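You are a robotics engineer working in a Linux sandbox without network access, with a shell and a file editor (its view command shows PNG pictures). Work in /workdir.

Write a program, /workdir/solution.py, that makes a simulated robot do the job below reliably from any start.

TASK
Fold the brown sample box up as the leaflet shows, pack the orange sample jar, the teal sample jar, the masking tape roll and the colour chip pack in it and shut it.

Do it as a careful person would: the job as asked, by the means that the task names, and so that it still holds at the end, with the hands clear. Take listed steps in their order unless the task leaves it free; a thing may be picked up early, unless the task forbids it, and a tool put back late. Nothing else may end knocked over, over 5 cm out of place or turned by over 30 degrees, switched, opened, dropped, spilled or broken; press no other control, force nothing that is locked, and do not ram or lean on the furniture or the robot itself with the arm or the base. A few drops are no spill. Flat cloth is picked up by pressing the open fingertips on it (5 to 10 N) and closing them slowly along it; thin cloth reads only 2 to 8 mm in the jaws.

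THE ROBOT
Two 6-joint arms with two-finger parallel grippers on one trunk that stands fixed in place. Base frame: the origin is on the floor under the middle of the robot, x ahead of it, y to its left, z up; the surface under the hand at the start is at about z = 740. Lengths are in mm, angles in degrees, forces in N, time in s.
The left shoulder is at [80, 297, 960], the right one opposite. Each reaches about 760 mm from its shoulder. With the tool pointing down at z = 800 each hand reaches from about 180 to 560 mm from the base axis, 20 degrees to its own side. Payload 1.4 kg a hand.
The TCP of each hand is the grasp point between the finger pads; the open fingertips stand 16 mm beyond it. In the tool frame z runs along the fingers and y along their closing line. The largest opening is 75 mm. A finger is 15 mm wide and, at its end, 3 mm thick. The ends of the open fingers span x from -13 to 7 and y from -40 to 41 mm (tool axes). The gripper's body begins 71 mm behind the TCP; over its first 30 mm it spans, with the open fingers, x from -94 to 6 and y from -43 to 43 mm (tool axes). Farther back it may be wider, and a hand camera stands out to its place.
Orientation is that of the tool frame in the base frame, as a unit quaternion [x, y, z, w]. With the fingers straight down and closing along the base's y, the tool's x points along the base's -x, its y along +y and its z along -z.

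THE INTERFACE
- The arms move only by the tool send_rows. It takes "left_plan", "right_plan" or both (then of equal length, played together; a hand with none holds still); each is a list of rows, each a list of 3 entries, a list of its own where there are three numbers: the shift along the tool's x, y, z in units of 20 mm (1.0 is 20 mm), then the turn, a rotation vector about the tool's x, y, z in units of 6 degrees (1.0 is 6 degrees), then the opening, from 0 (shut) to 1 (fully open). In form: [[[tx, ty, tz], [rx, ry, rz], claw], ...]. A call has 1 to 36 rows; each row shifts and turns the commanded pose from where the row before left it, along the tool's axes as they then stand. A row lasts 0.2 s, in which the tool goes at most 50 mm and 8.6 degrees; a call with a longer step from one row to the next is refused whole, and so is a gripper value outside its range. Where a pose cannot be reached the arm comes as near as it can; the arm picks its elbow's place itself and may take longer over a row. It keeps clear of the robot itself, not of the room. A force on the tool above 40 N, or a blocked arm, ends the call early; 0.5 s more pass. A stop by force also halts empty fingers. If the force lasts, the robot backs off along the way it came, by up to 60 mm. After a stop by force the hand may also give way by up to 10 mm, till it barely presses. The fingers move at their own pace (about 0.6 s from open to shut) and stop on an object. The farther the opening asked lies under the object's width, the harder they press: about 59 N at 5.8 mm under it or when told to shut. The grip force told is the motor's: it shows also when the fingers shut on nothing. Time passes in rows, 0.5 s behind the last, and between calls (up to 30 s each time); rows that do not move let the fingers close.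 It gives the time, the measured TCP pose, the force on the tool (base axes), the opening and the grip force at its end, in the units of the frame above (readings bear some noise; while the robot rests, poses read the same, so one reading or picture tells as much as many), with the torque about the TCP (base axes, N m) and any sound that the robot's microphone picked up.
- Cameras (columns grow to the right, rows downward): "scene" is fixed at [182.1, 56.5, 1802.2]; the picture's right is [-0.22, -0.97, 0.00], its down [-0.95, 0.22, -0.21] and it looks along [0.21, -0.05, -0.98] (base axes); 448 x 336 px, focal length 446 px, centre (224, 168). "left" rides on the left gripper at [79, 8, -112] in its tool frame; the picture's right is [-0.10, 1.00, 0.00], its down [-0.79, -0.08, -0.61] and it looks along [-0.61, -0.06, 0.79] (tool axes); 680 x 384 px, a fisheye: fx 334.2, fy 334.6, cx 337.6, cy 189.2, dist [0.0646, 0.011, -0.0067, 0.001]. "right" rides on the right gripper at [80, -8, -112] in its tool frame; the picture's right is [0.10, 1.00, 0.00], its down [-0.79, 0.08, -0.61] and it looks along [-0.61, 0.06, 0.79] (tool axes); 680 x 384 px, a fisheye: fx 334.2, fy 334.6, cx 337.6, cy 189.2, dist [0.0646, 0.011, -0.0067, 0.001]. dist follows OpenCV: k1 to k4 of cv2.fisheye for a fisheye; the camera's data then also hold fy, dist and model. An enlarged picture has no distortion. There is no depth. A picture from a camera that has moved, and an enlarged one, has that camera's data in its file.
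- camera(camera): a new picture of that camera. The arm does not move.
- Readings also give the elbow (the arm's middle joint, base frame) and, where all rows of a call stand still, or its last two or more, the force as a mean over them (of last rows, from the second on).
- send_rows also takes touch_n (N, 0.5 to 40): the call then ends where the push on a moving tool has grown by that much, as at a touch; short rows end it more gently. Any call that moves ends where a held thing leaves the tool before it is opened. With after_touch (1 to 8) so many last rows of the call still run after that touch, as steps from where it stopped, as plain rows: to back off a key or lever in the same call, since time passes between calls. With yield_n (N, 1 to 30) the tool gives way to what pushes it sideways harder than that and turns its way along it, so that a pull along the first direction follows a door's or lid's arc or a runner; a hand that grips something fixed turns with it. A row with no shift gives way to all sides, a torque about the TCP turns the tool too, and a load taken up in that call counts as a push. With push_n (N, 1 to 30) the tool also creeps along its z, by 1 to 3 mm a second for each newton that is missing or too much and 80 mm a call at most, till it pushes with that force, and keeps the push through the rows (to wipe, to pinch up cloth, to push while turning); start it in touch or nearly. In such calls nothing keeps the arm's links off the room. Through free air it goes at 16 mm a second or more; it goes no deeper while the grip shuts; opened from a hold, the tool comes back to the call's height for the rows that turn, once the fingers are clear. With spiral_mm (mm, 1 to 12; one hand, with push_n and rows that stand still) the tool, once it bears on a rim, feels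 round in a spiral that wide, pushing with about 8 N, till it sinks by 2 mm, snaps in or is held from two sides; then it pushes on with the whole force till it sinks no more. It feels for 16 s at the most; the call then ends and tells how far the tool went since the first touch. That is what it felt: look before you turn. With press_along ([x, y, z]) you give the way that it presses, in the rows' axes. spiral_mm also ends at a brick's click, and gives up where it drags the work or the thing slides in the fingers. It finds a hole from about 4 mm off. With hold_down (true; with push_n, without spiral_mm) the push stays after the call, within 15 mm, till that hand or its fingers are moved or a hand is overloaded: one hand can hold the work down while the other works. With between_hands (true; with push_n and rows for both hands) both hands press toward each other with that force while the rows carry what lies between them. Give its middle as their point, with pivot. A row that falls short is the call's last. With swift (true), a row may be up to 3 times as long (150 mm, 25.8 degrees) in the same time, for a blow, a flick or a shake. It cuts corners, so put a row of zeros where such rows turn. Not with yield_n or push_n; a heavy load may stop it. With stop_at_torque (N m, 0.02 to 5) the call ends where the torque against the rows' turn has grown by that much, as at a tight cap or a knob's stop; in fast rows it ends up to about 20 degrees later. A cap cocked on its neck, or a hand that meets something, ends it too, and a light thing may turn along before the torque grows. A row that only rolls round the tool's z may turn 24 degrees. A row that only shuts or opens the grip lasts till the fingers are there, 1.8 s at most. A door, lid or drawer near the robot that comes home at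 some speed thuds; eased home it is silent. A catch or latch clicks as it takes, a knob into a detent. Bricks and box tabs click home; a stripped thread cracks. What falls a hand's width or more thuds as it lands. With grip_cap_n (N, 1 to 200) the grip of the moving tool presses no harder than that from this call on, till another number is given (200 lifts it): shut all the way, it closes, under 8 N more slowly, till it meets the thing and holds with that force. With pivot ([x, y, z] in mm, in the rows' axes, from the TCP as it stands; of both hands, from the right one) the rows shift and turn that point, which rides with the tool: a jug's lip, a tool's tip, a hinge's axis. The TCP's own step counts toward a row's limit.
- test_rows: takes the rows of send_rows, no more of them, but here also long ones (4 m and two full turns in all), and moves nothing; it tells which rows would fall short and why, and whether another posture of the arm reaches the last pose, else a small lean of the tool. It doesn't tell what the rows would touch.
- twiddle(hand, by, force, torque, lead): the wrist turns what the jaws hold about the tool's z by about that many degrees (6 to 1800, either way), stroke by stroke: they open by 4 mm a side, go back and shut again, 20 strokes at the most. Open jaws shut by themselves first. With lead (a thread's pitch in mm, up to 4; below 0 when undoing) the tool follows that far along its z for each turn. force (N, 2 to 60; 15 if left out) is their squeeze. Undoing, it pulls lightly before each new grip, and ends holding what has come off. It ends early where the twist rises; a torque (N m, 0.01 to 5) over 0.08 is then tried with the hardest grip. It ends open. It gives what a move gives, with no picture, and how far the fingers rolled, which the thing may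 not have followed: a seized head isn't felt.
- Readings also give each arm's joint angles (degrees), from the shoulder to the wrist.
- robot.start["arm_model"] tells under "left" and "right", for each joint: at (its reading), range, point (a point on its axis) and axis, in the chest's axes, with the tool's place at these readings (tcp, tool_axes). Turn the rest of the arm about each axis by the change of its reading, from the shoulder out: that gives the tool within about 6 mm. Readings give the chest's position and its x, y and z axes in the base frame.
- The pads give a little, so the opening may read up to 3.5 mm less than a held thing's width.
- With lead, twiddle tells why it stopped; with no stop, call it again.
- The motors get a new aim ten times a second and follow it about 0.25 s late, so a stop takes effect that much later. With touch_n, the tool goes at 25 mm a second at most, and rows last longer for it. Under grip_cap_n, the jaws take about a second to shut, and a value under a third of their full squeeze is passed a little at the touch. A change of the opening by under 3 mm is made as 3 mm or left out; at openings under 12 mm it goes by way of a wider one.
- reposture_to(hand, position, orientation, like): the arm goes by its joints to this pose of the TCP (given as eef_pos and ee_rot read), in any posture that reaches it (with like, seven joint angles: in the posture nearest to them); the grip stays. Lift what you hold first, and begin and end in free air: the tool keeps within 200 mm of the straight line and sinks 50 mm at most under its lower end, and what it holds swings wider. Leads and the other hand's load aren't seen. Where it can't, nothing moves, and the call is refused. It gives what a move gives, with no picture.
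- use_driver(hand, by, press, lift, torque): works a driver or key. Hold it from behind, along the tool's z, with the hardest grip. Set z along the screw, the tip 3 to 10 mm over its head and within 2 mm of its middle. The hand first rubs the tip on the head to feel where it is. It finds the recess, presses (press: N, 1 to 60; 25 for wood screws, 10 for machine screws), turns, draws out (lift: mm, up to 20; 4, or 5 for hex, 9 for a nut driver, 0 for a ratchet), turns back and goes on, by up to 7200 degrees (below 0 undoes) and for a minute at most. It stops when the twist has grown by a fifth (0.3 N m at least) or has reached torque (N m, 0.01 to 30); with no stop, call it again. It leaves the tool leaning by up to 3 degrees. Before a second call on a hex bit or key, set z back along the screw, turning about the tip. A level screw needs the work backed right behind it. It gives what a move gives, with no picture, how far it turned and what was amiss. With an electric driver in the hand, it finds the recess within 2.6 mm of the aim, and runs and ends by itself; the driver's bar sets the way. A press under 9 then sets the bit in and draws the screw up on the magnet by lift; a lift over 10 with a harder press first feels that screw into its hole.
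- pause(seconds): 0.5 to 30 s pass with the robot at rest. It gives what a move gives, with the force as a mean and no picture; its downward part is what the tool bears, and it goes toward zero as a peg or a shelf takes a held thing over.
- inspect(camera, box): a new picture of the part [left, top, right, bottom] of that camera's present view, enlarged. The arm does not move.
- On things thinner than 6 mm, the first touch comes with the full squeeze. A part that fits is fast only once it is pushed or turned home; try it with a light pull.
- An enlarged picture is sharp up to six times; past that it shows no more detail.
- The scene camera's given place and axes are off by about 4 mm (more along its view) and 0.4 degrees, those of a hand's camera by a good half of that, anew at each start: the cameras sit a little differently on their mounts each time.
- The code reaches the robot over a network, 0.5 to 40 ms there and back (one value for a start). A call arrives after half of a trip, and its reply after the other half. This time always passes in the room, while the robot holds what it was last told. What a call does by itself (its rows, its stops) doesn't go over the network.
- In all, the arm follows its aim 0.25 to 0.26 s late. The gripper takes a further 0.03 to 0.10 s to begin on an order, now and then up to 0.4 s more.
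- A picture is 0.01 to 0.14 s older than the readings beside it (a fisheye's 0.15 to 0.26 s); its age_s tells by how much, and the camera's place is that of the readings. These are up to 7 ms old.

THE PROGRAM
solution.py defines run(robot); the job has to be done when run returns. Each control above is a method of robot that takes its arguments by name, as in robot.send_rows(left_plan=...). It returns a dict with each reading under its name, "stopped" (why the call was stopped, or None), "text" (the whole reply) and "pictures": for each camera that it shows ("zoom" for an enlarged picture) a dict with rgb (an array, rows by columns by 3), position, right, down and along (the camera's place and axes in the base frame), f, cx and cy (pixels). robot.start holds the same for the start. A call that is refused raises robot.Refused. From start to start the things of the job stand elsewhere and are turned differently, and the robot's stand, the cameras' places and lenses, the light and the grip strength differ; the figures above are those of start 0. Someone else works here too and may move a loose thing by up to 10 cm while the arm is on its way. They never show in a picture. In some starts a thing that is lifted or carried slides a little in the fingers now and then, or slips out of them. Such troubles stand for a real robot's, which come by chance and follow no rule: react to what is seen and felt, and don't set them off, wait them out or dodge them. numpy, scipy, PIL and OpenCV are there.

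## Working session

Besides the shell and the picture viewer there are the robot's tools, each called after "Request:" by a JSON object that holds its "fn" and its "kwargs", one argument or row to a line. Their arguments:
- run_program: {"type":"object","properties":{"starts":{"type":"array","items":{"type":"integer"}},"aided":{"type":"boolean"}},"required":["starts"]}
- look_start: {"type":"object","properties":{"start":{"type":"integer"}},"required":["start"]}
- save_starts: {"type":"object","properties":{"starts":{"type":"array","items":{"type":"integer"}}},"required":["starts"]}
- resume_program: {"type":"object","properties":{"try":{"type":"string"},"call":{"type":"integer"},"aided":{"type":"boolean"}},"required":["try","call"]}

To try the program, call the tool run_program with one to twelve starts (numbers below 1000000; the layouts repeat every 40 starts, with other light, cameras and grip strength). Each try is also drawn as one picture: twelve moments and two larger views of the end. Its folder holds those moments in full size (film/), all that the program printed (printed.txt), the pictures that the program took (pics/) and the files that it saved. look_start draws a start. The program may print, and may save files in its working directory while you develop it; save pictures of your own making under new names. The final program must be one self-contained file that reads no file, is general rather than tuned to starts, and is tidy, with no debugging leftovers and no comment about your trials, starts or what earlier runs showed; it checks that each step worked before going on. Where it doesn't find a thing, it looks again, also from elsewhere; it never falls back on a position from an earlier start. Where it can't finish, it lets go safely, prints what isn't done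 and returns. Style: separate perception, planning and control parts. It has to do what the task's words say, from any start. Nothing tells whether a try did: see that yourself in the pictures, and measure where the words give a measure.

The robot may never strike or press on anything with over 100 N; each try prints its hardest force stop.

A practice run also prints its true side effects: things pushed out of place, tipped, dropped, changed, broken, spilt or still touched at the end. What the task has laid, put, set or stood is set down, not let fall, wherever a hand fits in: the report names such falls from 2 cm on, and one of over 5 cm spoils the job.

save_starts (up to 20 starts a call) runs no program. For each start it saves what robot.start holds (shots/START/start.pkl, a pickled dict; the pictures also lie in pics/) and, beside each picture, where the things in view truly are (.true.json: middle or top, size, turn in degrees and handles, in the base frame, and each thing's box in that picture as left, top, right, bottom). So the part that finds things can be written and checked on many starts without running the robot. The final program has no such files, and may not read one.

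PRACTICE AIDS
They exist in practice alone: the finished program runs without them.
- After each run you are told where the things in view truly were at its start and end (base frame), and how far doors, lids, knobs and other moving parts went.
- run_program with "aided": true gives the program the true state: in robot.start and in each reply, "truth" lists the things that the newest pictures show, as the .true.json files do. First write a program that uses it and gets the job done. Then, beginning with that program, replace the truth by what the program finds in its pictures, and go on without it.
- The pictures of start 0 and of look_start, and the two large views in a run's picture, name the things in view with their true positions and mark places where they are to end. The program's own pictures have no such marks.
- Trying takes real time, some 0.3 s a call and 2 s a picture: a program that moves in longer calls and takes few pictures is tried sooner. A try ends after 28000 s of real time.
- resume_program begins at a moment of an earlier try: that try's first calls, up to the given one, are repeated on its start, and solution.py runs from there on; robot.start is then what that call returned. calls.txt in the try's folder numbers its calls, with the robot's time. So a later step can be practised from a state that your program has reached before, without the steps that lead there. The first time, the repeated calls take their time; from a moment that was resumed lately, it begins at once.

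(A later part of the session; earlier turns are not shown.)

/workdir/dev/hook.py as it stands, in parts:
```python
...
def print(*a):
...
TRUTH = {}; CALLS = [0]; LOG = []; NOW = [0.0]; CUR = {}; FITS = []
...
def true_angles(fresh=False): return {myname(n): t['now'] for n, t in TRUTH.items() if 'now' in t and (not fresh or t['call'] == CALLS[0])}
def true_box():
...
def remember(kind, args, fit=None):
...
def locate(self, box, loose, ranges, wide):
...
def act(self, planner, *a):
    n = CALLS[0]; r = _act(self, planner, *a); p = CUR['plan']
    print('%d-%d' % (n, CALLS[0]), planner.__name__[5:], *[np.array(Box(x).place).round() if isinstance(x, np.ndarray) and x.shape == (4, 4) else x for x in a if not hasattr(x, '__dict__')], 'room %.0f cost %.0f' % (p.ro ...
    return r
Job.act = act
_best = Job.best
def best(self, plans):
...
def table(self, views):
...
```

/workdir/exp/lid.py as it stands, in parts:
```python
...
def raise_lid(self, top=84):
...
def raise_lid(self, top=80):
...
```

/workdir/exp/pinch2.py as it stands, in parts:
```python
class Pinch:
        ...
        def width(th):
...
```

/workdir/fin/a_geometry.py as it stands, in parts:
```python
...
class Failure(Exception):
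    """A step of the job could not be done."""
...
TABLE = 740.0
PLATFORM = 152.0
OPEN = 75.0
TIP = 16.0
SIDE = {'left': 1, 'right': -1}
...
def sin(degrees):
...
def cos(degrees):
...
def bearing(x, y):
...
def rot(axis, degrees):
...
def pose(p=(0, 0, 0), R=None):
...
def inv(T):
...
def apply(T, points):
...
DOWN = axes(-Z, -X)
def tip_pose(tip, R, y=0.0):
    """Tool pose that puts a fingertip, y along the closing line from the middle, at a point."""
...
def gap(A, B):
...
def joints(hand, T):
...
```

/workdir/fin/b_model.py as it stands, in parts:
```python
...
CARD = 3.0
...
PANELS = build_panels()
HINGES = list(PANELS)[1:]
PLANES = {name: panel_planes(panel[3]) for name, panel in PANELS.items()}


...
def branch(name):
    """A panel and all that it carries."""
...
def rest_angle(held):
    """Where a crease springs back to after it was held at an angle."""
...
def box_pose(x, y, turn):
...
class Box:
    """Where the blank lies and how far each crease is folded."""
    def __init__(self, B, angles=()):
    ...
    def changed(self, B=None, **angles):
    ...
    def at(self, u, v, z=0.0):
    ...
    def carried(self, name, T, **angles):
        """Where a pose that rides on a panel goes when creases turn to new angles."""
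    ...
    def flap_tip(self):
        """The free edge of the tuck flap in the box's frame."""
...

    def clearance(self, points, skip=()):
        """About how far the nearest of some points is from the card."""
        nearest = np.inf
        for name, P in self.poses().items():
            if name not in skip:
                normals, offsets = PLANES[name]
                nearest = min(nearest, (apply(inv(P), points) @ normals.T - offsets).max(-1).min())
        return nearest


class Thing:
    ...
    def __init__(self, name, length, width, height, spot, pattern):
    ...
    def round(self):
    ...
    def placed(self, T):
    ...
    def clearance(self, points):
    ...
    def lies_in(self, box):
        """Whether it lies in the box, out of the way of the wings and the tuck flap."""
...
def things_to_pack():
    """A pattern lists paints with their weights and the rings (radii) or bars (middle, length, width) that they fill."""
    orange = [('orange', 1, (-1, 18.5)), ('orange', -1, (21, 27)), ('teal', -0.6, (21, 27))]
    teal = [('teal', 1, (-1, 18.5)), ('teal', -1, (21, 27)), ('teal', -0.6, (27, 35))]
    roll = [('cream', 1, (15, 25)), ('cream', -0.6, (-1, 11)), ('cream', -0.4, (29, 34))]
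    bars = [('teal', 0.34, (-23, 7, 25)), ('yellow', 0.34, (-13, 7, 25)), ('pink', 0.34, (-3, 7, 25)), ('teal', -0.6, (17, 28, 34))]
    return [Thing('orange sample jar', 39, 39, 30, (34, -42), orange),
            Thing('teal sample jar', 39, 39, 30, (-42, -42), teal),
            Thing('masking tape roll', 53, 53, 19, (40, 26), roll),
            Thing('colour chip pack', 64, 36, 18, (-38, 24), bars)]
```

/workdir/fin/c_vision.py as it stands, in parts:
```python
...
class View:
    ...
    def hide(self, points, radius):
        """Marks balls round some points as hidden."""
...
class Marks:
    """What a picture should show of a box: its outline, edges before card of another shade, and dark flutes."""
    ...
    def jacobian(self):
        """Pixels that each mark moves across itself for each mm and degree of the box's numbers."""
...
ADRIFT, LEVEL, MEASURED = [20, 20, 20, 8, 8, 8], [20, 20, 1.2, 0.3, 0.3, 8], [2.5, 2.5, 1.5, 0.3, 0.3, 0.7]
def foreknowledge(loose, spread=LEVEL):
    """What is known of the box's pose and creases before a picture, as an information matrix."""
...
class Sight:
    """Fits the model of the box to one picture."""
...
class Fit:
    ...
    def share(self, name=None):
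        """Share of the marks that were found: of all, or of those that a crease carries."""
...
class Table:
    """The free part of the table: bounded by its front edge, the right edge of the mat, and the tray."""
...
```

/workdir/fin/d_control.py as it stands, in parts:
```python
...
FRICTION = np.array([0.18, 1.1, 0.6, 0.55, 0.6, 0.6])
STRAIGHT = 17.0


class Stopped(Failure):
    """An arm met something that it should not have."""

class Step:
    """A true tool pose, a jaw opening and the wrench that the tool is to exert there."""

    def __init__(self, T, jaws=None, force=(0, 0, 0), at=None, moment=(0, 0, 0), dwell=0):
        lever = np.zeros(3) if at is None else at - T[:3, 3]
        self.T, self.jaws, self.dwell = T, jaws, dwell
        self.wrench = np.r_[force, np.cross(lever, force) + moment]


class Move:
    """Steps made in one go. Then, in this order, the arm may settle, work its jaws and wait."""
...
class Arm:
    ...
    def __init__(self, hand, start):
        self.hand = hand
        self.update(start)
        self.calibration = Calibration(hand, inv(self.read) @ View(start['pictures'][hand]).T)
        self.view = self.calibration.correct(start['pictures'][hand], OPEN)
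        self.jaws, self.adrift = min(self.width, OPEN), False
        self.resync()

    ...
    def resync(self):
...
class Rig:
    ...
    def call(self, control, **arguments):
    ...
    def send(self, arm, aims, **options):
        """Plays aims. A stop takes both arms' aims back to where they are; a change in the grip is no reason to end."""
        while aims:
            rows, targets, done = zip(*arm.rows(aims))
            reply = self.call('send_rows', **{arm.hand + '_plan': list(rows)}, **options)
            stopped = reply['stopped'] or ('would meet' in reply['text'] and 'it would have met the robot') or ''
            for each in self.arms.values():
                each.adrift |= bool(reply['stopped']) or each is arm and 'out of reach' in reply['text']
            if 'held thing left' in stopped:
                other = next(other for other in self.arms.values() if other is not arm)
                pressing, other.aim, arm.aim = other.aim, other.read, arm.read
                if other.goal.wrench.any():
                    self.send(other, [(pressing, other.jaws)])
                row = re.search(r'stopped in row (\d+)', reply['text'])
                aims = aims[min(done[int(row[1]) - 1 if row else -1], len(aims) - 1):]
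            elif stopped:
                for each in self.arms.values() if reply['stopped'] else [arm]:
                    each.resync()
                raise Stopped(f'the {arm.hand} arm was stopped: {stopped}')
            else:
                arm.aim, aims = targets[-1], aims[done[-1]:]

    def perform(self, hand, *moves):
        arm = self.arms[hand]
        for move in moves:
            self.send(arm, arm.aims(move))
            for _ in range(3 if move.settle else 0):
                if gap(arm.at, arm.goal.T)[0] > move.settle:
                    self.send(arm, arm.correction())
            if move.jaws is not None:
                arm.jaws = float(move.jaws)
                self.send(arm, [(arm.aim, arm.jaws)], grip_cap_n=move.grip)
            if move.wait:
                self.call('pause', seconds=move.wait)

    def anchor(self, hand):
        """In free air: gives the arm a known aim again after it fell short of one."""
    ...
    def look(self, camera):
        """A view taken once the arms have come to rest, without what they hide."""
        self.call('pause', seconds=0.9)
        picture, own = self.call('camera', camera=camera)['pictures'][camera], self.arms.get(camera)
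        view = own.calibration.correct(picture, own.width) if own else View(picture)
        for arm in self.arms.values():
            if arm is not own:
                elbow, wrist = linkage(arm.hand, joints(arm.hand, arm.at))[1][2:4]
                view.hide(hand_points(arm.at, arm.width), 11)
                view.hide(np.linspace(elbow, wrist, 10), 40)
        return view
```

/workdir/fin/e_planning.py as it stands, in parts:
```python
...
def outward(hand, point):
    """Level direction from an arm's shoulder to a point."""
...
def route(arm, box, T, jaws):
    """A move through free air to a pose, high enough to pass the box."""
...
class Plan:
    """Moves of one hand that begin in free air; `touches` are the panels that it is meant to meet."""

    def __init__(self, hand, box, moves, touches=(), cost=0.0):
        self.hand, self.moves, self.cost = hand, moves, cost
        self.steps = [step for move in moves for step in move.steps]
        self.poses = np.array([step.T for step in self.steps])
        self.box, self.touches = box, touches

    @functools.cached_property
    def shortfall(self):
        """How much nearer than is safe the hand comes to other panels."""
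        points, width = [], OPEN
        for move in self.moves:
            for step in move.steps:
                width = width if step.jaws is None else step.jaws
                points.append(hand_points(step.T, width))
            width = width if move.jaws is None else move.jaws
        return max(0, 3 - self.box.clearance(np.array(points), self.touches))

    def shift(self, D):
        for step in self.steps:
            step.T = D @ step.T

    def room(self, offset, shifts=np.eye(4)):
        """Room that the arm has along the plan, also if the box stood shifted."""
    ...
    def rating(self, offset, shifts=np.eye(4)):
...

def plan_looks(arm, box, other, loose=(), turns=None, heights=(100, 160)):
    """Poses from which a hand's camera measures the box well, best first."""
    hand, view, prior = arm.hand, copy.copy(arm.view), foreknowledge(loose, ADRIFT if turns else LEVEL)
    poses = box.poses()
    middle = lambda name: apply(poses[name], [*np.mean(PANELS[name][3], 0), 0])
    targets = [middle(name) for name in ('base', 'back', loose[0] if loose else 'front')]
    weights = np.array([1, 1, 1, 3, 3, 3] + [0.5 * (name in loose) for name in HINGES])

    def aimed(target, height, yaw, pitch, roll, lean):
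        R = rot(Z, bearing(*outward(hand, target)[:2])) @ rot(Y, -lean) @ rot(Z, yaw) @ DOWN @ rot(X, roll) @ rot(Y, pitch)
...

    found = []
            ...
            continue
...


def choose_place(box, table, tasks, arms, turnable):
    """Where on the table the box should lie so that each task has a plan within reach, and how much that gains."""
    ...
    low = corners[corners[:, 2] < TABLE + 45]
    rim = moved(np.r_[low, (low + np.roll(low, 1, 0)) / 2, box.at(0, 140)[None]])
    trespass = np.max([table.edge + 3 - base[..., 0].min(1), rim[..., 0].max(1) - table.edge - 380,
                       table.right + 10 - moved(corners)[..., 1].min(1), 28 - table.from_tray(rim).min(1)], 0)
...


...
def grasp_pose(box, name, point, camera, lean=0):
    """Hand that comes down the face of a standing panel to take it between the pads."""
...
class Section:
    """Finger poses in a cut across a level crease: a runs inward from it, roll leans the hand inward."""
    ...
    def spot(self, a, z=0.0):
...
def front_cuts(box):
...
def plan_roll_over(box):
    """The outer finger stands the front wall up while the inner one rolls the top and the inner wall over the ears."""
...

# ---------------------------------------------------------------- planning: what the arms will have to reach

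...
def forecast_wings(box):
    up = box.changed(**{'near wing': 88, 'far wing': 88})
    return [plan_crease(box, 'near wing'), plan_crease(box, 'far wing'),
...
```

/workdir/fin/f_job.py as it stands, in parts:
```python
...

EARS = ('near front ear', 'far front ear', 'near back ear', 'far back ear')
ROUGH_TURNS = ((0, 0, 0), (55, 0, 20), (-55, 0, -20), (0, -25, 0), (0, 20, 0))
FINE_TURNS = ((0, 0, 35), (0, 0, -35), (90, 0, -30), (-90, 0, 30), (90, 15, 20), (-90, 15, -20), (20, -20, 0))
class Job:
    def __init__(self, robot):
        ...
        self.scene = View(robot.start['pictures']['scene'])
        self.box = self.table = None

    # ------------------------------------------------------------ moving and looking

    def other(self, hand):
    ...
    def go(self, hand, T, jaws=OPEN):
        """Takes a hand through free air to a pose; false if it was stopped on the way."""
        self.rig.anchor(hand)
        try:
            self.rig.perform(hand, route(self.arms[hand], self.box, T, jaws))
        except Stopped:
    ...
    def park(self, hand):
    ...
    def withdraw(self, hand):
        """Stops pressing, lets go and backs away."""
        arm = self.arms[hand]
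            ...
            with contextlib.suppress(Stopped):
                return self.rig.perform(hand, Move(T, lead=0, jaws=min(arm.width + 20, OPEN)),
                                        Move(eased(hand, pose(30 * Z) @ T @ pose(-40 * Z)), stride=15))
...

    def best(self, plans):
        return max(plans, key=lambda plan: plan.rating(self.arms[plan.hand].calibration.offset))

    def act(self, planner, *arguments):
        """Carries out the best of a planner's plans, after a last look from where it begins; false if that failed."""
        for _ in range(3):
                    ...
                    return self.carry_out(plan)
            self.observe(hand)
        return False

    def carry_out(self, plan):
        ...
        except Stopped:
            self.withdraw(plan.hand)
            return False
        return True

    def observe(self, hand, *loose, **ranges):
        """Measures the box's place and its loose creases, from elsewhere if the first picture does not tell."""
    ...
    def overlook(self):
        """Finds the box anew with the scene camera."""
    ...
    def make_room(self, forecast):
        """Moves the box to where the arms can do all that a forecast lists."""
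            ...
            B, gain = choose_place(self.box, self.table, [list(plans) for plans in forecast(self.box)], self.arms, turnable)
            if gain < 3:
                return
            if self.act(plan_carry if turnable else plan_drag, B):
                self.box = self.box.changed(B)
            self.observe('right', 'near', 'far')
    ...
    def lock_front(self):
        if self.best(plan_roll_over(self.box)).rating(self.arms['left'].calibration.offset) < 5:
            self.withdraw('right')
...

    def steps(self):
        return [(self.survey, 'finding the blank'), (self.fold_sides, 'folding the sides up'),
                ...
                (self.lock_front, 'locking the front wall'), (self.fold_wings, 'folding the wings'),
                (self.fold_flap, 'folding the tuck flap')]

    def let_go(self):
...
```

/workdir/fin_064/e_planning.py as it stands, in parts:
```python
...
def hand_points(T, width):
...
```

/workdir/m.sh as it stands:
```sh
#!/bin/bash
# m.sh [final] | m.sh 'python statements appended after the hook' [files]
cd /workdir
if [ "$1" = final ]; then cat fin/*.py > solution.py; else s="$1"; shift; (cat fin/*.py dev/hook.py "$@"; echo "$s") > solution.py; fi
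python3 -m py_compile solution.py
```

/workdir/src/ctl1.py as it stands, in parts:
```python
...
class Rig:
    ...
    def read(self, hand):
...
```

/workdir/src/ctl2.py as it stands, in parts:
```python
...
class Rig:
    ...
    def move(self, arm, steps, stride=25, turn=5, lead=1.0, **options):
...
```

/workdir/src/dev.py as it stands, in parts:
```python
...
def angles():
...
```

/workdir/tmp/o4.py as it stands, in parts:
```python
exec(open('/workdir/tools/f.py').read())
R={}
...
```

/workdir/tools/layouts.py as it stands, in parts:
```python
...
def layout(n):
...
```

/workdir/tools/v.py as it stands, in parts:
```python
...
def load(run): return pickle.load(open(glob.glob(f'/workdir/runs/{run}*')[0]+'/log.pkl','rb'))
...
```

```bash
cd /workdir && python3 - <<'E'
def sub(f,a,b,n=1):
    s=open(f).read(); assert s.count(a)>=1,(f,a); open(f,'w').write(s.replace(a,b,n))
sub('fin/b_model.py','''    bars = [('teal', 0.34, (-23, 7, 25)), ('yellow', 0.34, (-13, 7, 25)), ('pink', 0.34, (-3, 7, 25)), ('teal', -0.6, (17, 28, 34))]
''','''    bars = [part for paint, middle in (('teal', -23), ('yellow', -13), ('pink', -3))
            for part in ((paint, 0.36, (middle, 7, 25)), (paint, -0.6, (17, 28, 34)), (paint, -0.3, (-32, 4, 34)))]
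''')
# planning
sub('fin/e_planning.py','''    def __init__(self, hand, box, moves, touches=(), cost=0.0):''','''    def __init__(self, hand, box, moves, touches=(), cost=0.0, things=()):''')
sub('fin/e_planning.py','''        self.box, self.touches = box, touches
''','''        self.box, self.touches, self.things = box, touches, things
''')
sub('fin/e_planning.py','''        """How much nearer than is safe the hand comes to other panels."""''','''        """How much nearer than is safe the hand comes to other panels and things."""''')
sub('fin/e_planning.py','''        return max(0, 3 - self.box.clearance(np.array(points), self.touches))''','''        points = np.array(points)
        return max(0, 3 - self.box.clearance(points, self.touches), *(3 - thing.clearance(points) for thing in self.things))''')
s=open('fin/e_planning.py').read()
i,j=s.index('def plan_looks'),s.index('def choose_place')
s=s[:i]+'''def look_pose(arm, box, target, turn, heights):
    """A pose in which a hand's camera sees a point between the fingers, or None if there is none with that turn."""
    hand, mount, (yaw, pitch, roll) = arm.hand, arm.calibration.mount, turn
    for height, lean in itertools.product(heights, (0, 12, 24, 36, -12)):
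        R = rot(Z, bearing(*outward(hand, target)[:2])) @ rot(Y, -lean) @ rot(Z, yaw) @ DOWN @ rot(X, roll) @ rot(Y, pitch)
        ray, eye = R @ [-sin(27), 0, cos(27)], R @ (mount[:3, 3] - TIP * Z)
        T = tip_pose(target - eye + ray * (TABLE + height + eye[2] - target[2]) / min(ray[2], -0.3), R)
        if arm.room(T) > 6 and (T @ mount)[0, 3] > PLATFORM and box.clearance(hand_points(T, OPEN)) > 25:
            return T
    return None


def plan_looks(arm, box, other, loose=(), turns=None, heights=(100, 160, 220)):
    """Poses from which a hand's camera measures the box well, best first."""
    hand, view, prior = arm.hand, copy.copy(arm.view), foreknowledge(loose, ADRIFT if turns else LEVEL)
    poses = box.poses()
    middle = lambda name: apply(poses[name], [*np.mean(PANELS[name][3], 0), 0])
    targets = [middle(name) for name in ('base', 'back', loose[0] if loose else 'front')]
    weights = np.array([1, 1, 1, 3, 3, 3] + [0.5 * (name in loose) for name in HINGES])
    found = []
    for target, turn in itertools.product(targets, turns or itertools.product((-90, -45, 0, 45, 90), (-20, 0, 22), (0,))):
        T = look_pose(arm, box, target, turn, heights)
        if T is None or gap(T, other.goal.T)[0] < 260:
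            continue
        view.T = T @ arm.calibration.mount
        J = Marks(view, box, every=3).jacobian()
        doubt = np.sqrt(weights @ np.diag(np.linalg.inv(2 * J.T @ J + prior)))
        found.append((doubt + 0.001 * abs(joints(hand, T) - joints(hand, arm.goal.T)).max(), T))
    return [T for _, T in sorted(found, key=lambda entry: entry[0])]


'''+s[j:]
i=s.index('# ---------------------------------------------------------------- planning: what the arms')
s=s[:i]+'''# ---------------------------------------------------------------- planning: the lid

def plan_hold(box):
    """The left hand clamps the front wall and keeps the box on the table."""
    for cut, cost in front_cuts(box):
        T = cut.hand(cut.spot(3.4, 25), 0, 0)
        yield Plan('left', box, [Move(Step(T @ pose(-45 * Z), 40)), Move(T, settle=1.5, jaws=0),
                                 Move(Step(T, 0, -8 * Z), lead=0)], branch('front') + list(EARS[:2]), cost)


def plan_lift_lid(box):
    """Takes the tuck flap between the pads and swings the lid and the back wall up by it."""
    for camera, lean, top in itertools.product((1, -1), (0, 10, -10, 20, -20), (84, 76, 68)):
        T = grasp_pose(box, 'flap', (-10, -326), camera, lean)
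        swung = lambda angle: box.carried('flap', T, back=angle)
        rest = rest_angle(top) - 5
        yield Plan('right', box, [
            Move(Step(T @ pose(-40 * Z), 36)), Move(T, settle=1.5, jaws=0),
            Move(*map(swung, np.linspace(box.angles['back'], top, 12)[1:]), wait=10),
            Move(*map(swung, np.linspace(top, rest, 5)[1:]), jaws=36), Move(swung(rest) @ pose(-40 * Z))],
            branch('back'), abs(lean) / 10 + (84 - top) / 3)


def plan_push_lid(box):
    """The shut right hand pushes the lid from behind, till the back wall stands and the lid's own crease has given."""
    def behind(total, radius=135, force=0, off=0):
        P = box.changed(back=min(total, 90), lid=max(total - 90, 0)).poses()['lid']
        tip, tilt = apply(P, [0, -139.3 - radius, -3.5 - off]), np.interp(total, (70, 90, 110, 130), (55, 50, 40, 30))
        return Step(tip_pose(tip, box.B[:3, :3] @ rot(X, tilt) @ rot(Y, -pitch) @ DOWN), 0, force * P[:3, 2], tip)

    start = box.angles['back'] + box.angles['lid']
    for pitch in (20, 10, 30):
        yield Plan('right', box, [
            Move(behind(start - 3, 215, off=12)),
            Move(behind(start - 3, 175, off=4), behind(start), stride=15),
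            Move(*(behind(total, force=2) for total in np.linspace(start, 122, 8)[1:]), stride=15, wait=10),
            Move(*map(behind, (110, 90, 70, 52)), behind(48, 215, off=12), stride=15)], branch('back'), abs(pitch - 20) / 5)


def plan_backstop(box):
    """The left hand's lower fingertip stands on the table and its upper one keeps the box from sliding."""
    for pitch in (20, 10, 30):
        cut = Section(box, 'front', 0, -1, pitch)
        foot = cut.spot(-50, -CARD)
        T = cut.hand(foot, -45, -60)
        yield Plan('left', box, [
            Move(Step(pose(40 * Z - 25 * cut.n) @ T, 60)), Move(pose(3 * Z) @ T, stride=12, settle=1.5),
            Move(Step(T, 60, -14 * Z, foot), lead=0)], branch('front'), abs(pitch - 20) / 5)


def corner(box, pitch, opening, push=1.0, back=0):
    """The open right hand astride the lid's crease: its upper tip on the lid, its lower one behind the back wall."""
    P, v = box.changed(back=90, lid=90 - opening).poses()['lid'], box.B[:3, 1]
    upper = apply(P, [0, -139.3 - 62, -CARD / 2])
    across = upper - box.at(0, -88.5, 40)
    R = (box.B[:3, :3] @ rot(X, min(bearing(across @ v, across[2]), 58))
         @ rot(Y, -pitch - np.interp(opening, (20, 70), (0, 10))) @ DOWN)
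    return Step(tip_pose(upper - back * v, R, np.sign(R[:, 1] @ v) * (OPEN / 2 + 1)), OPEN, 6.1 * push * P[:3, 2], upper)


def plan_lower_lid(box):
    """Folds the lid down until the tuck flap hangs just over the front wall."""
    lean = 90 - box.angles['back'] - box.angles['lid']
    for pitch in (10, 20, 0):
        low = corner(box, pitch, 90, 0, max(130 * sin(lean) + 15, 30))
        plan = Plan('right', box, [
            Move(Step(low.T @ pose(-80 * Z), OPEN)), Move(low, stride=15),
            Move(*(corner(box, pitch, opening) for opening in (90, 75, 60, 45, 32)), corner(box, pitch, AJAR, 0.6), stride=10, settle=2)],
            branch('back') + ['near', 'far', *EARS], abs(pitch - 10) / 5)
        plan.pitch = pitch
        yield plan


def wedge(box, v, force=0, z=60):
    """The shut left hand with its inner face upright before the tuck flap."""
    tip = box.at(0, v + 3, z)
    return Step(Section(box, 'front', 0, -1, 20).hand(tip, -20, 0), 0, -force * box.B[:3, 1], tip)


def plan_wedge(box):
    yield Plan('left', box, [Move(wedge(box, 125, z=64)), Move(wedge(box, 74, 3))], list(PANELS))


# ---------------------------------------------------------------- planning: packing

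PITCHES = (0, 10, 20, 30)
GENTLE = 12


def grip_pose(thing, pitch):
    """The hand round a thing, closing across its width."""
    R = rot(Y, -pitch) @ DOWN
    return thing.T @ pose(13 * Z - R @ [-3, 0, TIP - 8], R)


def plan_pick(box, hand, thing, pitch, others):
    for turn in range(0, 360, 20 if thing.round else 180):
        T = grip_pose(thing.placed(thing.T @ pose(R=rot(Z, turn))), pitch)
        yield Plan(hand, box, [Move(Step(pose(60 * Z) @ T, thing.width + 22)), Move(T, stride=15, settle=1.5, jaws=0, grip=GENTLE),
                               Move(Step(pose(60 * Z) @ T, thing.width), stride=15)], ['base'], pitch / 15, others)


def plan_place(box, hand, thing, pitch, others):
    for turn in range(0, 360, 20):
        T = grip_pose(thing.placed(box.B @ pose([*thing.spot, CARD / 2], rot(Z, turn))), pitch)
        release = thing.width + 12
        yield Plan(hand, box, [Move(pose(75 * Z) @ T), Move(pose(3 * Z) @ T, stride=15, settle=1.5),
                               Move(Step(T, None, -1.5 * Z), lead=0, jaws=release, grip=GENTLE),
                               Move(Step(T, release), pose(75 * Z) @ T, stride=15)], ['base'], pitch / 15, others)


'''+s[i:]+'''

def forecast_lid(box):
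    return [plan_hold(box), plan_lift_lid(box), plan_push_lid(box.changed(back=35))]


def forecast_closing(box):
    return [plan_backstop(box), plan_lower_lid(box), plan_wedge(box)]
'''
s=s.replace("def plan_hold(box):","AJAR = 22\n\n\ndef plan_hold(box):")
open('fin/e_planning.py','w').write(s)
sub('fin/f_job.py',"EARS = ('near front ear', 'far front ear', 'near back ear', 'far back ear')\n","")
sub('fin/b_model.py',"HINGES = list(PANELS)[1:]\n","HINGES = list(PANELS)[1:]\nEARS = ('near front ear', 'far front ear', 'near back ear', 'far back ear')\n")
E
python3 tmp/o4.py | grep pack
cat > tmp/o5.py <<'E'
exec(open('/workdir/tools/f.py').read())
A=dict(front=90,top=80,inner=100,near=90,far=90,flap=55,back=0,**{'near wing':88,'far wing':88},**dict.fromkeys(EARS,88))
def best(plans): return max(float(p.rating(0)) for p in plans)
print('x y th: hold lift push | stop lower wedge | place by pitch 0 10 20 30 per thing')
for x,y,th in [(400,-200,0),(400,-250,0),(400,-150,0),(400,-100,0),(440,-200,0),(440,-150,0),(440,-100,0),(440,-250,0),(360,-200,0),(400,-200,15),(400,-200,-15),(440,-240,-15),(440,-240,15)]:
    box=Box(box_pose(x,y,th),A); up=box.changed(back=50,lid=5)
    th_=things_to_pack(); placed=[]; o=''
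    for t in th_:
        o+=' |'+''.join('%4.0f'%best(plan_place(up,'left',t,p,placed)) for p in PITCHES); placed.append(t.placed(box.B@pose([*t.spot,1.5])))
    print(x,y,'%3d'%th,*['%4.0f'%best(p) for p in forecast_lid(box)],'|',*['%4.0f'%best(p) for p in forecast_closing(up)],o)
for n in (0,3,5,10,12,17,20,30,34):
    o=layout(n); ts=[t.placed(pose([*o[t.name]['centre'][:2],743],rot(Z,o[t.name]['yaw']+90))) for t in things_to_pack()]
    print(n,*['|'+''.join('%4.0f'%best(plan_pick(Box(box_pose(400,-300,0),A),'left',t,p,ts[i+1:])) for p in PITCHES) for i,t in enumerate(ts)])
E
python3 tmp/o5.py
```

```text
('left', 'colour chip pack', np.False_) 9 [0.3  0.31 0.33 0.34]
('left', 'colour chip pack', np.True_) 31 [0.49 0.79 0.89 1.03]
('scene', 'colour chip pack', np.False_) 10 [0.27 0.3  0.33 0.42]
('scene', 'colour chip pack', np.True_) 30 [0.33 0.41 0.5  0.82]
x y th: hold lift push | stop lower wedge | place by pitch 0 10 20 30 per thing
400 -200   0   12   10  -37 |   12    9   12  |-303-423-286-154 |-197-304-174 -45 |-173-273-142  -5 | -79-139  -3   4
400 -250   0   10    3 -106 |   12  -31   12  |-426-546-409-277 |-321-435-305-175 |-276-390-258-130 |-163-265-138  -3
400 -150   0   12    8    9 |   12   10   12  |-183-303-168 -37 | -92-177 -48   2 | -88-161 -32   2 |   1  -2   4   4
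400 -100   0   12    7   10 |   12   12   12  |-111-189 -53  10 |  -2 -54   3   3 |  -3 -55   5   2 |   5   8   4   4
440 -200   0   12   10  -48 |   12   10   12  |-372-492-356-225 |-250-364-234-104 |-235-349-219 -91 |-117-205 -79   1
440 -150   0   12    9   10 |   12   10   12  |-256-377-241-112 |-139-241-111   1 |-139-241-111   2 | -50 -88   4   4
440 -100   0   12    7   10 |   12   12   12  |-159-267-130   5 | -59-122   3   2 | -80-140  -3   2 |   5   8   4   4
440 -250   0    8  -47 -126 |   12  -31   12  |-492-611-474-343 |-376-490-360-231 |-348-462-330-203 |-216-326-200 -71
360 -200   0   12   10  -36 |   12    6   12  |-239-358-221 -89 |-148-251-121   1 |-110-202 -70   2 | -32 -80   4   4
400 -200  15   12  -92 -200 |   12  -80   12  |-297-415-279-149 |-233-347-218 -87 |-135-237-105   2 | -87-159 -34   4
400 -200 -15   12   -3    7 |   12   12   12  |-297-420-282-152 |-159-259-131  -1 |-199-308-178 -49 | -81-129  -1   2
440 -240 -15    9    6   10 |   12   11    2  |-461-584-446-316 |-306-419-291-161 |-360-474-343-214 |-189-292-167 -37
440 -240  15  -51 -111 -369 |   12 -160   12  |-461-579-444-313 |-394-508-379-249 |-287-402-270-142 |-211-321-196 -67
0 |  12  11  11  10 |  12  11  11  10 |  12  11  11  10 |  12  11  11  10
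3 |  12  11  11  10 |  12  11  11  10 |  12  11  11  10 |  12  11  11  10
5 |  12  11  11  10 |  12  11  11  10 | -60-114  11  10 |-145-174 -51  10
10 |  12  11  11  10 |  12  11  11  10 | -56-131   5  10 |-129-210 -91  10
12 |  12  11  11  10 |  12  11  11  10 |   3 -36  11  10 |-147 -93  11  10
17 |  12  11  11  10 |  12  11  11  10 |  12  11  11  10 |  12  11  11  10
20 |  12  11  11  10 |  12  11  11  10 |  12  11  11  10 |  12  11  11  10
30 |  12  11  11  10 |  12  11  11  10 |-135-225 -95  10 |-204-211 -81  10
34 |  12  11  11  10 |  12  11  11  10 |   0 -57  11  10 |-109-156 -44  10
```

```bash
cd /workdir && python3 - <<'E'
def sub(f,a,b,n=1):
    s=open(f).read(); assert s.count(a)>=1,(f,a); open(f,'w').write(s.replace(a,b,n))
P='fin/e_planning.py'
sub(P,'''    """Moves of one hand that begin in free air; `touches` are the panels that it is meant to meet."""

    def __init__(self, hand, box, moves, touches=(), cost=0.0, things=()):
        self.hand, self.moves, self.cost = hand, moves, cost
        self.steps = [step for move in moves for step in move.steps]
''','''    """Moves of one hand that begin in free air, and some kept for later; `touches` are the panels that it is meant to meet."""

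    def __init__(self, hand, box, moves, touches=(), cost=0.0, things=(), later=()):
        self.hand, self.moves, self.later, self.cost = hand, moves, later, cost
        self.steps = [step for move in (*moves, *later) for step in move.steps]
''')
sub(P,'''    def shift(self, D):
        for step in self.steps:
''','''    def shift(self, D):
        self.box = self.box.changed(D @ self.box.B)
        for step in self.steps:
''')
sub(P,'''    rim = moved(np.r_[low, (low + np.roll(low, 1, 0)) / 2, box.at(0, 140)[None]])
''','''    tips = np.array([apply(T, [0, 0, TIP]) for plans in tasks for T in plans[0].poses])
    rim = moved(np.r_[low, (low + np.roll(low, 1, 0)) / 2, tips[tips[:, 2] < TABLE + 25]])
''')
s=open(P).read()
i,j=s.index('def plan_lower_lid'),s.index('def wedge')
s=s[:i]+'''def plan_lower_lid(box):
    """Folds the lid down till the tuck flap hangs over the front wall; later it goes on in two stages and lets go."""
    behind = -86.6 - apply(inv(box.B) @ box.poses()['lid'], [[0, -139.3, 0], [0, -235, 0]])[:, 1].min()
    away = pose(30 * Z - 15 * box.B[:3, 1])
    for pitch in (10, 20, 0):
        at = functools.partial(corner, box, pitch)
        low = at(90, 0, behind + 8)
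        yield Plan('right', box, [
            Move(Step(low.T @ pose(-80 * Z), OPEN)), Move(low, stride=15),
            Move(*map(at, (90, 75, 60, 45, 32)), at(AJAR, 0.6), stride=10, settle=2)],
            branch('back') + ['near', 'far', *EARS], abs(pitch - 10) / 5, later=[
                Move(at(16), at(10, 1.3), stride=5), Move(at(5, 1.3), at(0, 1.5), stride=5, wait=10),
                Move(at(0, 0), away @ at(0).T, away @ away @ away @ at(0).T, stride=6)])


'''+s[j:]
i,j=s.index('def plan_place'),s.index('# ---------------------------------------------------------------- planning: what the arms')
s=s[:i]+'''def set_down(thing, T):
    release = thing.width + 12
    return [Move(pose(75 * Z) @ T), Move(pose(3 * Z) @ T, stride=15, settle=1.5),
            Move(Step(T, None, -1.5 * Z), lead=0, jaws=release, grip=GENTLE), Move(Step(T, release), pose(75 * Z) @ T, stride=15)]


def plan_place(box, hand, thing, pitch, others):
    for turn in range(0, 360, 20):
        T = grip_pose(thing.placed(box.B @ pose([*thing.spot, CARD / 2], rot(Z, turn))), pitch)
        yield Plan(hand, box, set_down(thing, T), ['base'], grip_cost(hand, pitch), others)


'''+s[j:]
s=s.replace("PITCHES = (0, 10, 20, 30)\n","PITCHES = (0, 15, 30, -10, -20)\n").replace("['base'], pitch / 15, others)","['base'], grip_cost(hand, pitch), others)")
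s=s.replace('''def grip_pose(''','''def grip_cost(hand, pitch):
    return max(pitch / 15, -pitch / 7) + 2 * (hand == 'right')


def grip_pose(''')
open(P,'w').write(s)

C='fin/d_control.py'
sub(C,'''class Step:''','''class Dropped(Failure):
    """A thing slipped out of the fingers."""


class Step:''')
sub(C,"self.jaws, self.adrift = min(self.width, OPEN), False","self.jaws, self.adrift, self.load = min(self.width, OPEN), False, None")
sub(C,'''            if 'held thing left' in stopped:
                other''','''            if arm.load and 'held thing left' in stopped:
                self.call('pause', seconds=2)
            if arm.load and arm.width < EMPTY:
                for each in self.arms.values():
                    each.resync()
                thing, arm.load = arm.load, None
                raise Dropped(f'the {thing.name} slipped out of the fingers')
            if 'held thing left' in stopped:
                other''')
sub(C,"STRAIGHT = 17.0\n","STRAIGHT = 17.0\nEMPTY = 12.0\n")
sub(C,'''                arm.jaws = float(move.jaws)
''','''                arm.jaws, arm.load = float(move.jaws), None
''')
sub(C,'''            if arm is not own:
''','''            if arm.load:
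                view.hide(apply(arm.at, [[0, 0, 8]]), 0.65 * arm.load.length)
            if arm is not own:
''')

J='fin/f_job.py'
sub(J,'''        self.box = self.table = None
''','''        self.box = self.table = None
        self.things = things_to_pack()
''')
sub(J,'''        self.rig.anchor(hand)
        try:
            self.rig.perform(hand, route(self.arms[hand], self.box, T, jaws))''','''        arm = self.arms[hand]
        self.rig.anchor(hand)
        try:
            self.rig.perform(hand, route(arm, self.box, T, None if arm.load else jaws))''')
sub(J,'''        """Stops pressing, lets go and backs away."""''','''        """Stops pressing, lets go of the box and backs away."""''')
sub(J,"jaws=min(arm.width + 20, OPEN)),","jaws=None if arm.load else min(arm.width + 20, OPEN)),")
sub(J,'''    def best(self, plans):
        return max(plans, key=lambda plan: plan.rating(self.arms[plan.hand].calibration.offset))
''','''    def rating(self, plan):
        return plan.rating(self.arms[plan.hand].calibration.offset)

    def best(self, plans):
        return max(plans, key=self.rating)
''')
sub(J,'''after a last look from where it begins; false if that failed."""''','''after a last look from where it begins, and gives it if that worked."""''')
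sub(J,'''            self.observe(hand)
        return False
''','''            self.observe(hand)
        return None
''')
sub(J,'''            self.withdraw(plan.hand)
            return False
        return True
''','''            self.withdraw(plan.hand)
            return None
        return plan
''')
sub(J,"if self.best(plan_roll_over(self.box)).rating(self.arms['left'].calibration.offset) < 5:","if self.rating(self.best(plan_roll_over(self.box))) < 5:")
sub(J,'''            if gain < 3:
                return
''','''            if gain < 3:
                return
            self.park('left')
''')
sub(J,'''    def steps(self):''','''    def raise_lid(self):
        self.make_room(forecast_lid)
        for _ in range(3):
            self.park('right')
            if self.act(plan_hold) and self.arms['left'].width > 4:
                self.observe('right', 'lid', 'flap', 'back')
                for _ in range(2):
                    if self.box.angles['back'] < 28:
                        self.act(plan_lift_lid)
                        self.box = self.box.changed(back=38)
                        self.observe('right', 'lid', 'flap', back=(0, 70))
                if self.box.angles['back'] > 20 and self.act(plan_push_lid):
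                    self.box = self.box.changed(back=50, lid=5)
            self.withdraw('left')
            self.park('left')
            self.observe('right', 'flap', back=(0, 80), lid=(-5, 30))
            if self.box.angles['back'] + self.box.angles['lid'] > 45:
                return
        raise Failure('the back wall would not stay up')

    def notice(self, hand, things, middle, reach):
        """Takes a picture from where a hand is, notes where it shows things, and gives those."""
        view, seen = self.rig.look(hand), []
        for thing in things:
            merit, T = seek_thing(view, thing, self.box, middle, reach)
            if merit > 0.66:
                thing.T = T
                seen.append(thing)
        return seen

    def find(self, thing):
        """Looks for a thing where it was last, on the tray, in the box, and where the scene camera suggests."""
        tray = np.r_[self.table.tray.mean(0), TABLE]
        places = [tray, self.box.at(0, 0)] if thing.T is None else [thing.T[:3, 3], tray, self.box.at(0, 0)]
        for yaw in (0, 70, -70):
            for place in places:
                poses = ((hand, look_pose(arm, self.box, place, (yaw, 0, 0), (150, 100, 200))) for hand, arm in self.arms.items())
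                for hand, T in itertools.islice(((hand, T) for hand, T in poses if T is not None), 1):
                    self.park(self.other(hand).hand)
                    self.go(hand, T)
                    if thing in self.notice(hand, [each for each in self.things if each is thing or each.T is None], place, 160):
                        return
            self.overlook()
            places = [seek_thing(self.scene, thing, self.box, (tray + self.box.at(0, 0)) / 2, 330)[1][:3, 3], *places[:3]]
        raise Failure(f'the {thing.name} was not found')

    def grips(self, thing):
        """The best plan to pick a thing up for each hand and pitch."""
        others = [other for other in self.things if other is not thing]
        return {(hand, pitch): self.best(plan_pick(self.box, hand, thing, pitch, others)) for hand in SIDE for pitch in PITCHES}

    def forecast_packing(self, box, things):
        for thing in things:
            ratings = {grip: self.rating(plan) for grip, plan in self.grips(thing).items()}
            yield [plan for (hand, pitch), rating in ratings.items() if rating >= min(3, max(ratings.values()))
                   for plan in plan_place(box, hand, thing, pitch, ())]

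    def transfer(self, thing):
        """Picks a thing up, unless it is no longer where it was seen, and sets it down in the box."""
        others, grips, seen = [other for other in self.things if other is not thing], self.grips(thing), thing.T
        placing = lambda hand, pitch: self.best(plan_place(self.box, hand, thing, pitch, others))
        hand, pitch = max(grips, key=lambda grip: min(self.rating(grips[grip]), self.rating(placing(*grip))))
        arm, plan = self.arms[hand], grips[hand, pitch]
        self.park(self.other(hand).hand)
        if not (self.go(hand, plan.steps[0].T, plan.steps[0].jaws) and self.notice(hand, [thing], seen[:3, 3], 50)):
            return
        if max(gap(seen, thing.T)) > 20:
            return
        plan.shift(thing.T @ inv(seen))
        if not self.carry_out(plan) or arm.width < EMPTY:
            return
        arm.load = thing
        try:
            for _ in range(3):
                if arm.load:
                    self.act(plan_place, hand, thing, pitch, others)
        except Dropped:
            pass
        finally:
            if arm.load:
                self.go(hand, plan.steps[0].T)
                self.rig.perform(hand, *set_down(thing, plan.steps[1].T)[1:])
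        thing.T = pose([*apply(arm.at, TIP * Z)[:2], TABLE + CARD])
        return self.notice(hand, [thing], thing.T[:3, 3], 60)

    def pack(self):
        for thing in self.things:
            if thing.T is None:
                self.find(thing)
        for index, thing in enumerate(self.things):
            for _ in range(6):
                if thing.lies_in(self.box):
                    break
                self.make_room(lambda box: self.forecast_packing(box, self.things[index:]))
                if not self.transfer(thing):
                    self.find(thing)
            if not thing.lies_in(self.box):
                raise Failure(f'the {thing.name} could not be put in the box')
        self.park('left')

    def tuck_flap(self, right):
        """With the lid held ajar, the left hand bends the tuck flap in till its edge is inside the front wall."""
        arm, v = self.arms['left'], 76
        self.box = right.box.changed(back=90, lid=90 - AJAR)
        stop = arm.goal.T
        self.rig.perform('left', Move(stop, lead=0), Move(pose(35 * self.box.B[:3, 1] + 10 * Z) @ stop, wedge(self.box, 140, z=66)),
                         Move(wedge(self.box, 122), stride=10))
        self.watch_flap((35, 95))
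        frame = self.box
        self.rig.perform('left', Move(wedge(frame, 105), stride=8, settle=1.5), Move(wedge(frame, 88, 1.5), stride=4))
        for _ in range(5):
            self.rig.perform('left', Move(wedge(frame, v, 3), stride=3))
            excess = self.watch_flap((70, 120)) - 72
            if excess < 2:
                return True
            v -= min(excess, 6)
        return False

    def watch_flap(self, angles):
        """Gives how far forward the flap's edge is, as the left hand's camera shows it."""
        fit = Sight(self.rig.look('left')).locate(self.box, ['back', 'lid', 'flap'], {'lid': (55, 90), 'flap': angles}, False)
        if fit.share() < 0.4:
            raise Stopped('the tuck flap could not be made out')
        self.box = fit.box
        return fit.box.flap_tip()[1]

    def shut(self):
        for _ in range(4):
            self.make_room(forecast_closing)
            self.park('right')
            right = self.act(plan_backstop) and self.act(plan_lower_lid)
            if right:
                with contextlib.suppress(Stopped):
                    if self.tuck_flap(right):
                        self.rig.perform('right', right.later[0])
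                        self.watch_flap((70, 120))
                        T, v = self.arms['left'].goal.T, self.box.B[:3, 1]
                        self.rig.perform('left', Move(pose(8 * v + 8 * Z) @ T, pose(25 * v + 50 * Z) @ T, stride=6))
                        self.rig.perform('right', right.later[1])
                    self.rig.perform('right', right.later[2])
            self.let_go()
            self.box = self.box.changed(back=89, lid=92, flap=87)
            self.observe('right', 'back', 'lid', 'flap')
            if self.box.is_shut():
                return
        raise Failure('the lid would not stay shut')

    def steps(self):''')
sub(J,"""(self.fold_flap, 'folding the tuck flap')]""","""(self.fold_flap, 'folding the tuck flap'), (self.raise_lid, 'raising the back wall'),
                (self.pack, 'packing the things'), (self.shut, 'shutting the lid')]""")
sub('fin/b_model.py','''    def clearance(self, points, skip=()):''','''    def is_shut(self):
        _, v, z = self.flap_tip()
        return v < 81 and z < 13

    def clearance(self, points, skip=()):''')
sub('dev/hook.py',"_best = Job.best","""_notice = Job.notice
_seek = seek_thing
def seek_thing(view, thing, box, middle, reach):
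    m, T = _seek(view, thing, box, middle, reach); t = TRUTH.get(thing.name)
    remember('thing', (thing, box, middle, reach), (m, T))
    print(CALLS[0], ' thing', thing.name[:6], '%.2f' % m, T[:2, 3].round(), t and T[:2, 3] - t['centre'][:2], t and t.get('tilt'), 'uv', apply(inv(box.B), T[:3, 3])[:2].round())
    return m, T
_carry_out = Job.carry_out
def carry_out(self, plan):
    r = _carry_out(self, plan)
    if plan.things: print(CALLS[0], ' did', plan.hand, 'rating %.0f' % self.rating(plan), 'tilt %.0f' % np.degrees(np.arccos(-plan.poses[0][2, 2])), 'w', self.arms[plan.hand].width)
    return r
Job.carry_out = carry_out
_watch = Job.watch_flap
def watch(self, a):
    r = _watch(self, a); t = Box(true_box(), {k: x for k, x in true_angles().items() if k in HINGES}) if 'brown sample box' in TRUTH else self.box
    print('     tip', self.box.flap_tip()[1:], 'true', t.flap_tip()[1:], 'L', apply(inv(self.box.B) @ self.arms['left'].at, TIP * Z))
    return r
Job.watch_flap = watch
_best = Job.best""")
sub('dev/hook.py',"if not hasattr(x, '__dict__')]","if not hasattr(x, '__dict__') and not isinstance(x, list)]")
E
sed -i 's/^    for t in th_:/    for t in th_:/; s/place by pitch 0 10 20 30/place by pitch/' tmp/o5.py; python3 tmp/o5.py | head -9; ./m.sh "STOP=None"
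```

```text
x y th: hold lift push | stop lower wedge | place by pitch per thing
400 -200   0   12   10  -37 |   12    7   12  |-303-355-154-179-132 |-197-239 -45-122 -79 |-173-209  -5-112 -53 | -79 -79   4  -9  -3
400 -250   0   10    3 -106 |   12  -38   12  |-426-477-277-292-194 |-321-369-175-202-140 |-276-326-130-170-104 |-163-204  -3 -90 -82
400 -150   0   12    8    9 |   12   10   12  |-183-235 -37 -99 -70 | -92-112   2 -65  -7 | -88 -97   2 -44 -41 |   1   4   4   0   0
400 -100   0   12    7   10 |   12   12   12  |-111-120  10 -49 -46 |  -2   4   3   2  -1 |  -3   3   2  -4   0 |   5   5   4   2   0
440 -200   0   12   10  -48 |   12    9   12  |-372-424-225-241-168 |-250-298-104-143 -90 |-235-284 -91-138-112 |-117-145   1 -64 -33
440 -150   0   12    9   10 |   12   10   12  |-256-308-112-161-116 |-139-176   1 -76 -55 |-139-177   2 -78 -50 | -50 -29   4  -8   0
440 -100   0   12    7   10 |   12   12   12  |-159-198   5 -99 -59 | -59 -58   2 -41 -10 | -80 -76   2  -9  -7 |   5   5   4   2   0
440 -250   0    8  -47 -126 |   12  -39   12  |-492-543-343-359-241 |-376-424-231-246-150 |-348-397-203-219-143 |-216-265 -71-140 -76
```

```bash
cd /workdir && sed -i 's/PITCHES = (0, 15, 30, -10, -20)/PITCHES = (0, 20, 26, 32, -10)/; s/(34, -42), orange/(10, -44), orange/; s/(-42, -42), teal/(-48, -44), teal/' fin/e_planning.py fin/b_model.py && cat > tmp/o6.py <<'E'
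exec(open('/workdir/tools/f.py').read())
import types
A=dict(front=90,top=80,inner=100,near=90,far=90,flap=55,back=0,**{'near wing':88,'far wing':88},**dict.fromkeys(EARS,88))
def fake(n):
    o=layout(n); job=Job.__new__(Job); job.arms={h:types.SimpleNamespace(calibration=types.SimpleNamespace(offset=np.zeros(6))) for h in SIDE}
    job.things=[t.placed(pose([*o[t.name]['centre'][:2],743],rot(Z,o[t.name]['yaw']+90))) for t in things_to_pack()]
    c=np.mean([t.T[:2,3] for t in job.things],0); yaw=o['colour chip pack']['yaw']
    T=Table.__new__(Table); T.tray=np.array([c+rot(Z,yaw)[:2,:2]@[a*85,b*100] for a,b in ((-1,-1),(1,-1),(1,1),(-1,1))])
    T.edge=int(round((c[0]-190-47)/50)*50+47) if n not in (5,12) else 347; T.right=c[1]-720; job.table=T
    return job
for n in map(int,sys.argv[1:]):
    job=fake(n); box=job.box=Box(box_pose(max(400,job.table.edge+95),min(-200,job.table.tray[:,1].min()-240),0),A); o=''
    for name,f in (('lid',forecast_lid),('pack',lambda b:job.forecast_packing(b,job.things)),('shut',forecast_closing)):
        t0=time.time(); B,g=choose_place(box,job.table,[list(p) for p in f(box)],job.arms,True); box=job.box=box.changed(B)
        o+=' | %s %s '%(name,np.array(box.place).astype(int))+' '.join('%.0f%s'%(job.rating(p),p.hand[0]*(name=='pack')) for p in map(job.best,f(box)))+' (%.0fs)'%(time.time()-t0)
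        box=job.box=box.changed(back=50,lid=5)
    print(n,job.table.edge,int(job.table.tray[:,1].min()),o)
box=Box(box_pose(400,-100,0),A).changed(back=50)
for t in things_to_pack():
    p=job.best(plan_place(box,'left',t,26,())); pts=np.array([hand_points(s.T,t.width+12) for s in p.steps])
    print(t.name,p.shortfall,p.room(0),[(k,round(float(box.clearance(pts,[x for x in PANELS if x!=k])))) for k in PANELS if box.clearance(pts,[x for x in PANELS if x!=k])<4])
E
python3 tmp/o6.py 1 10 20 26 30 5 12 17 0 34
```

```text
1 197 -75  | lid [ 460 -220  -10] 10 9 10 (3s) | pack [ 450 -220  -25] 10r 9r 8r 8r (18s) | shut [ 440 -220  -14] 12 12 12 (0s)
10 347 -46  | lid [ 460 -220  -10] 10 9 10 (2s) | pack [ 450 -150   -5] 8r 9r 2l 6r (8s) | shut [ 460 -180  -10] 12 12 12 (0s)
20 197 -85  | lid [ 460 -220  -10] 10 9 10 (3s) | pack [ 460 -220  -10] 10r 9r 8r 10r (18s) | shut [ 470 -200  -10] 12 12 12 (0s)
26 297 -28  | lid [ 460 -220  -10] 10 9 10 (2s) | pack [ 460 -220  -25] 9r 9r 8r 8r (13s) | shut [ 440 -220  -14] 12 12 12 (0s)
30 347 -49  | lid [ 460 -220  -10] 10 9 10 (2s) | pack [ 450 -130   -5] 2l 2l 2l 8l (7s) | shut [ 450 -130   -5] 12 12 12 (0s)
5 347 103  | lid [ 450 -150    0] 12 9 10 (2s) | pack [450 -50  -5] 10l 4l 6l 8l (8s) | shut [450 -50  -5] 12 12 12 (0s)
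12 347 69  | lid [ 450 -150    0] 12 9 10 (2s) | pack [450 -50  -5] 10l 4l 6l 8l (8s) | shut [450 -80  -5] 12 12 12 (0s)
17 147 101  | lid [ 420 -150    0] 12 9 10 (2s) | pack [380 -90   0] 11l 11l 11l 12l (17s) | shut [380 -90   0] 12 12 12 (1s)
0 297 177  | lid [410 -90  10] 12 10 9 (2s) | pack [410 -60  10] 11l 11l 12l 12l (10s) | shut [410 -60  10] 12 12 12 (0s)
34 347 26  | lid [ 460 -220  -10] 10 9 10 (2s) | pack [450 -90  -5] 10l 3l 3l 8l (8s) | shut [ 450 -120   -5] 12 12 12 (0s)
orange sample jar 0 20.86398135470091 []
teal sample jar 3.5270950649964448 20.73016520482389 [('near', 1)]
masking tape roll 3.360581912717798 17.573721943276894 [('top', 4), ('inner', 4)]
colour chip pack 1.360581912717798 22.923692517583106 []
```

```bash
cd /workdir && ./m.sh "STOP=None"
```

```text
(no output)
```

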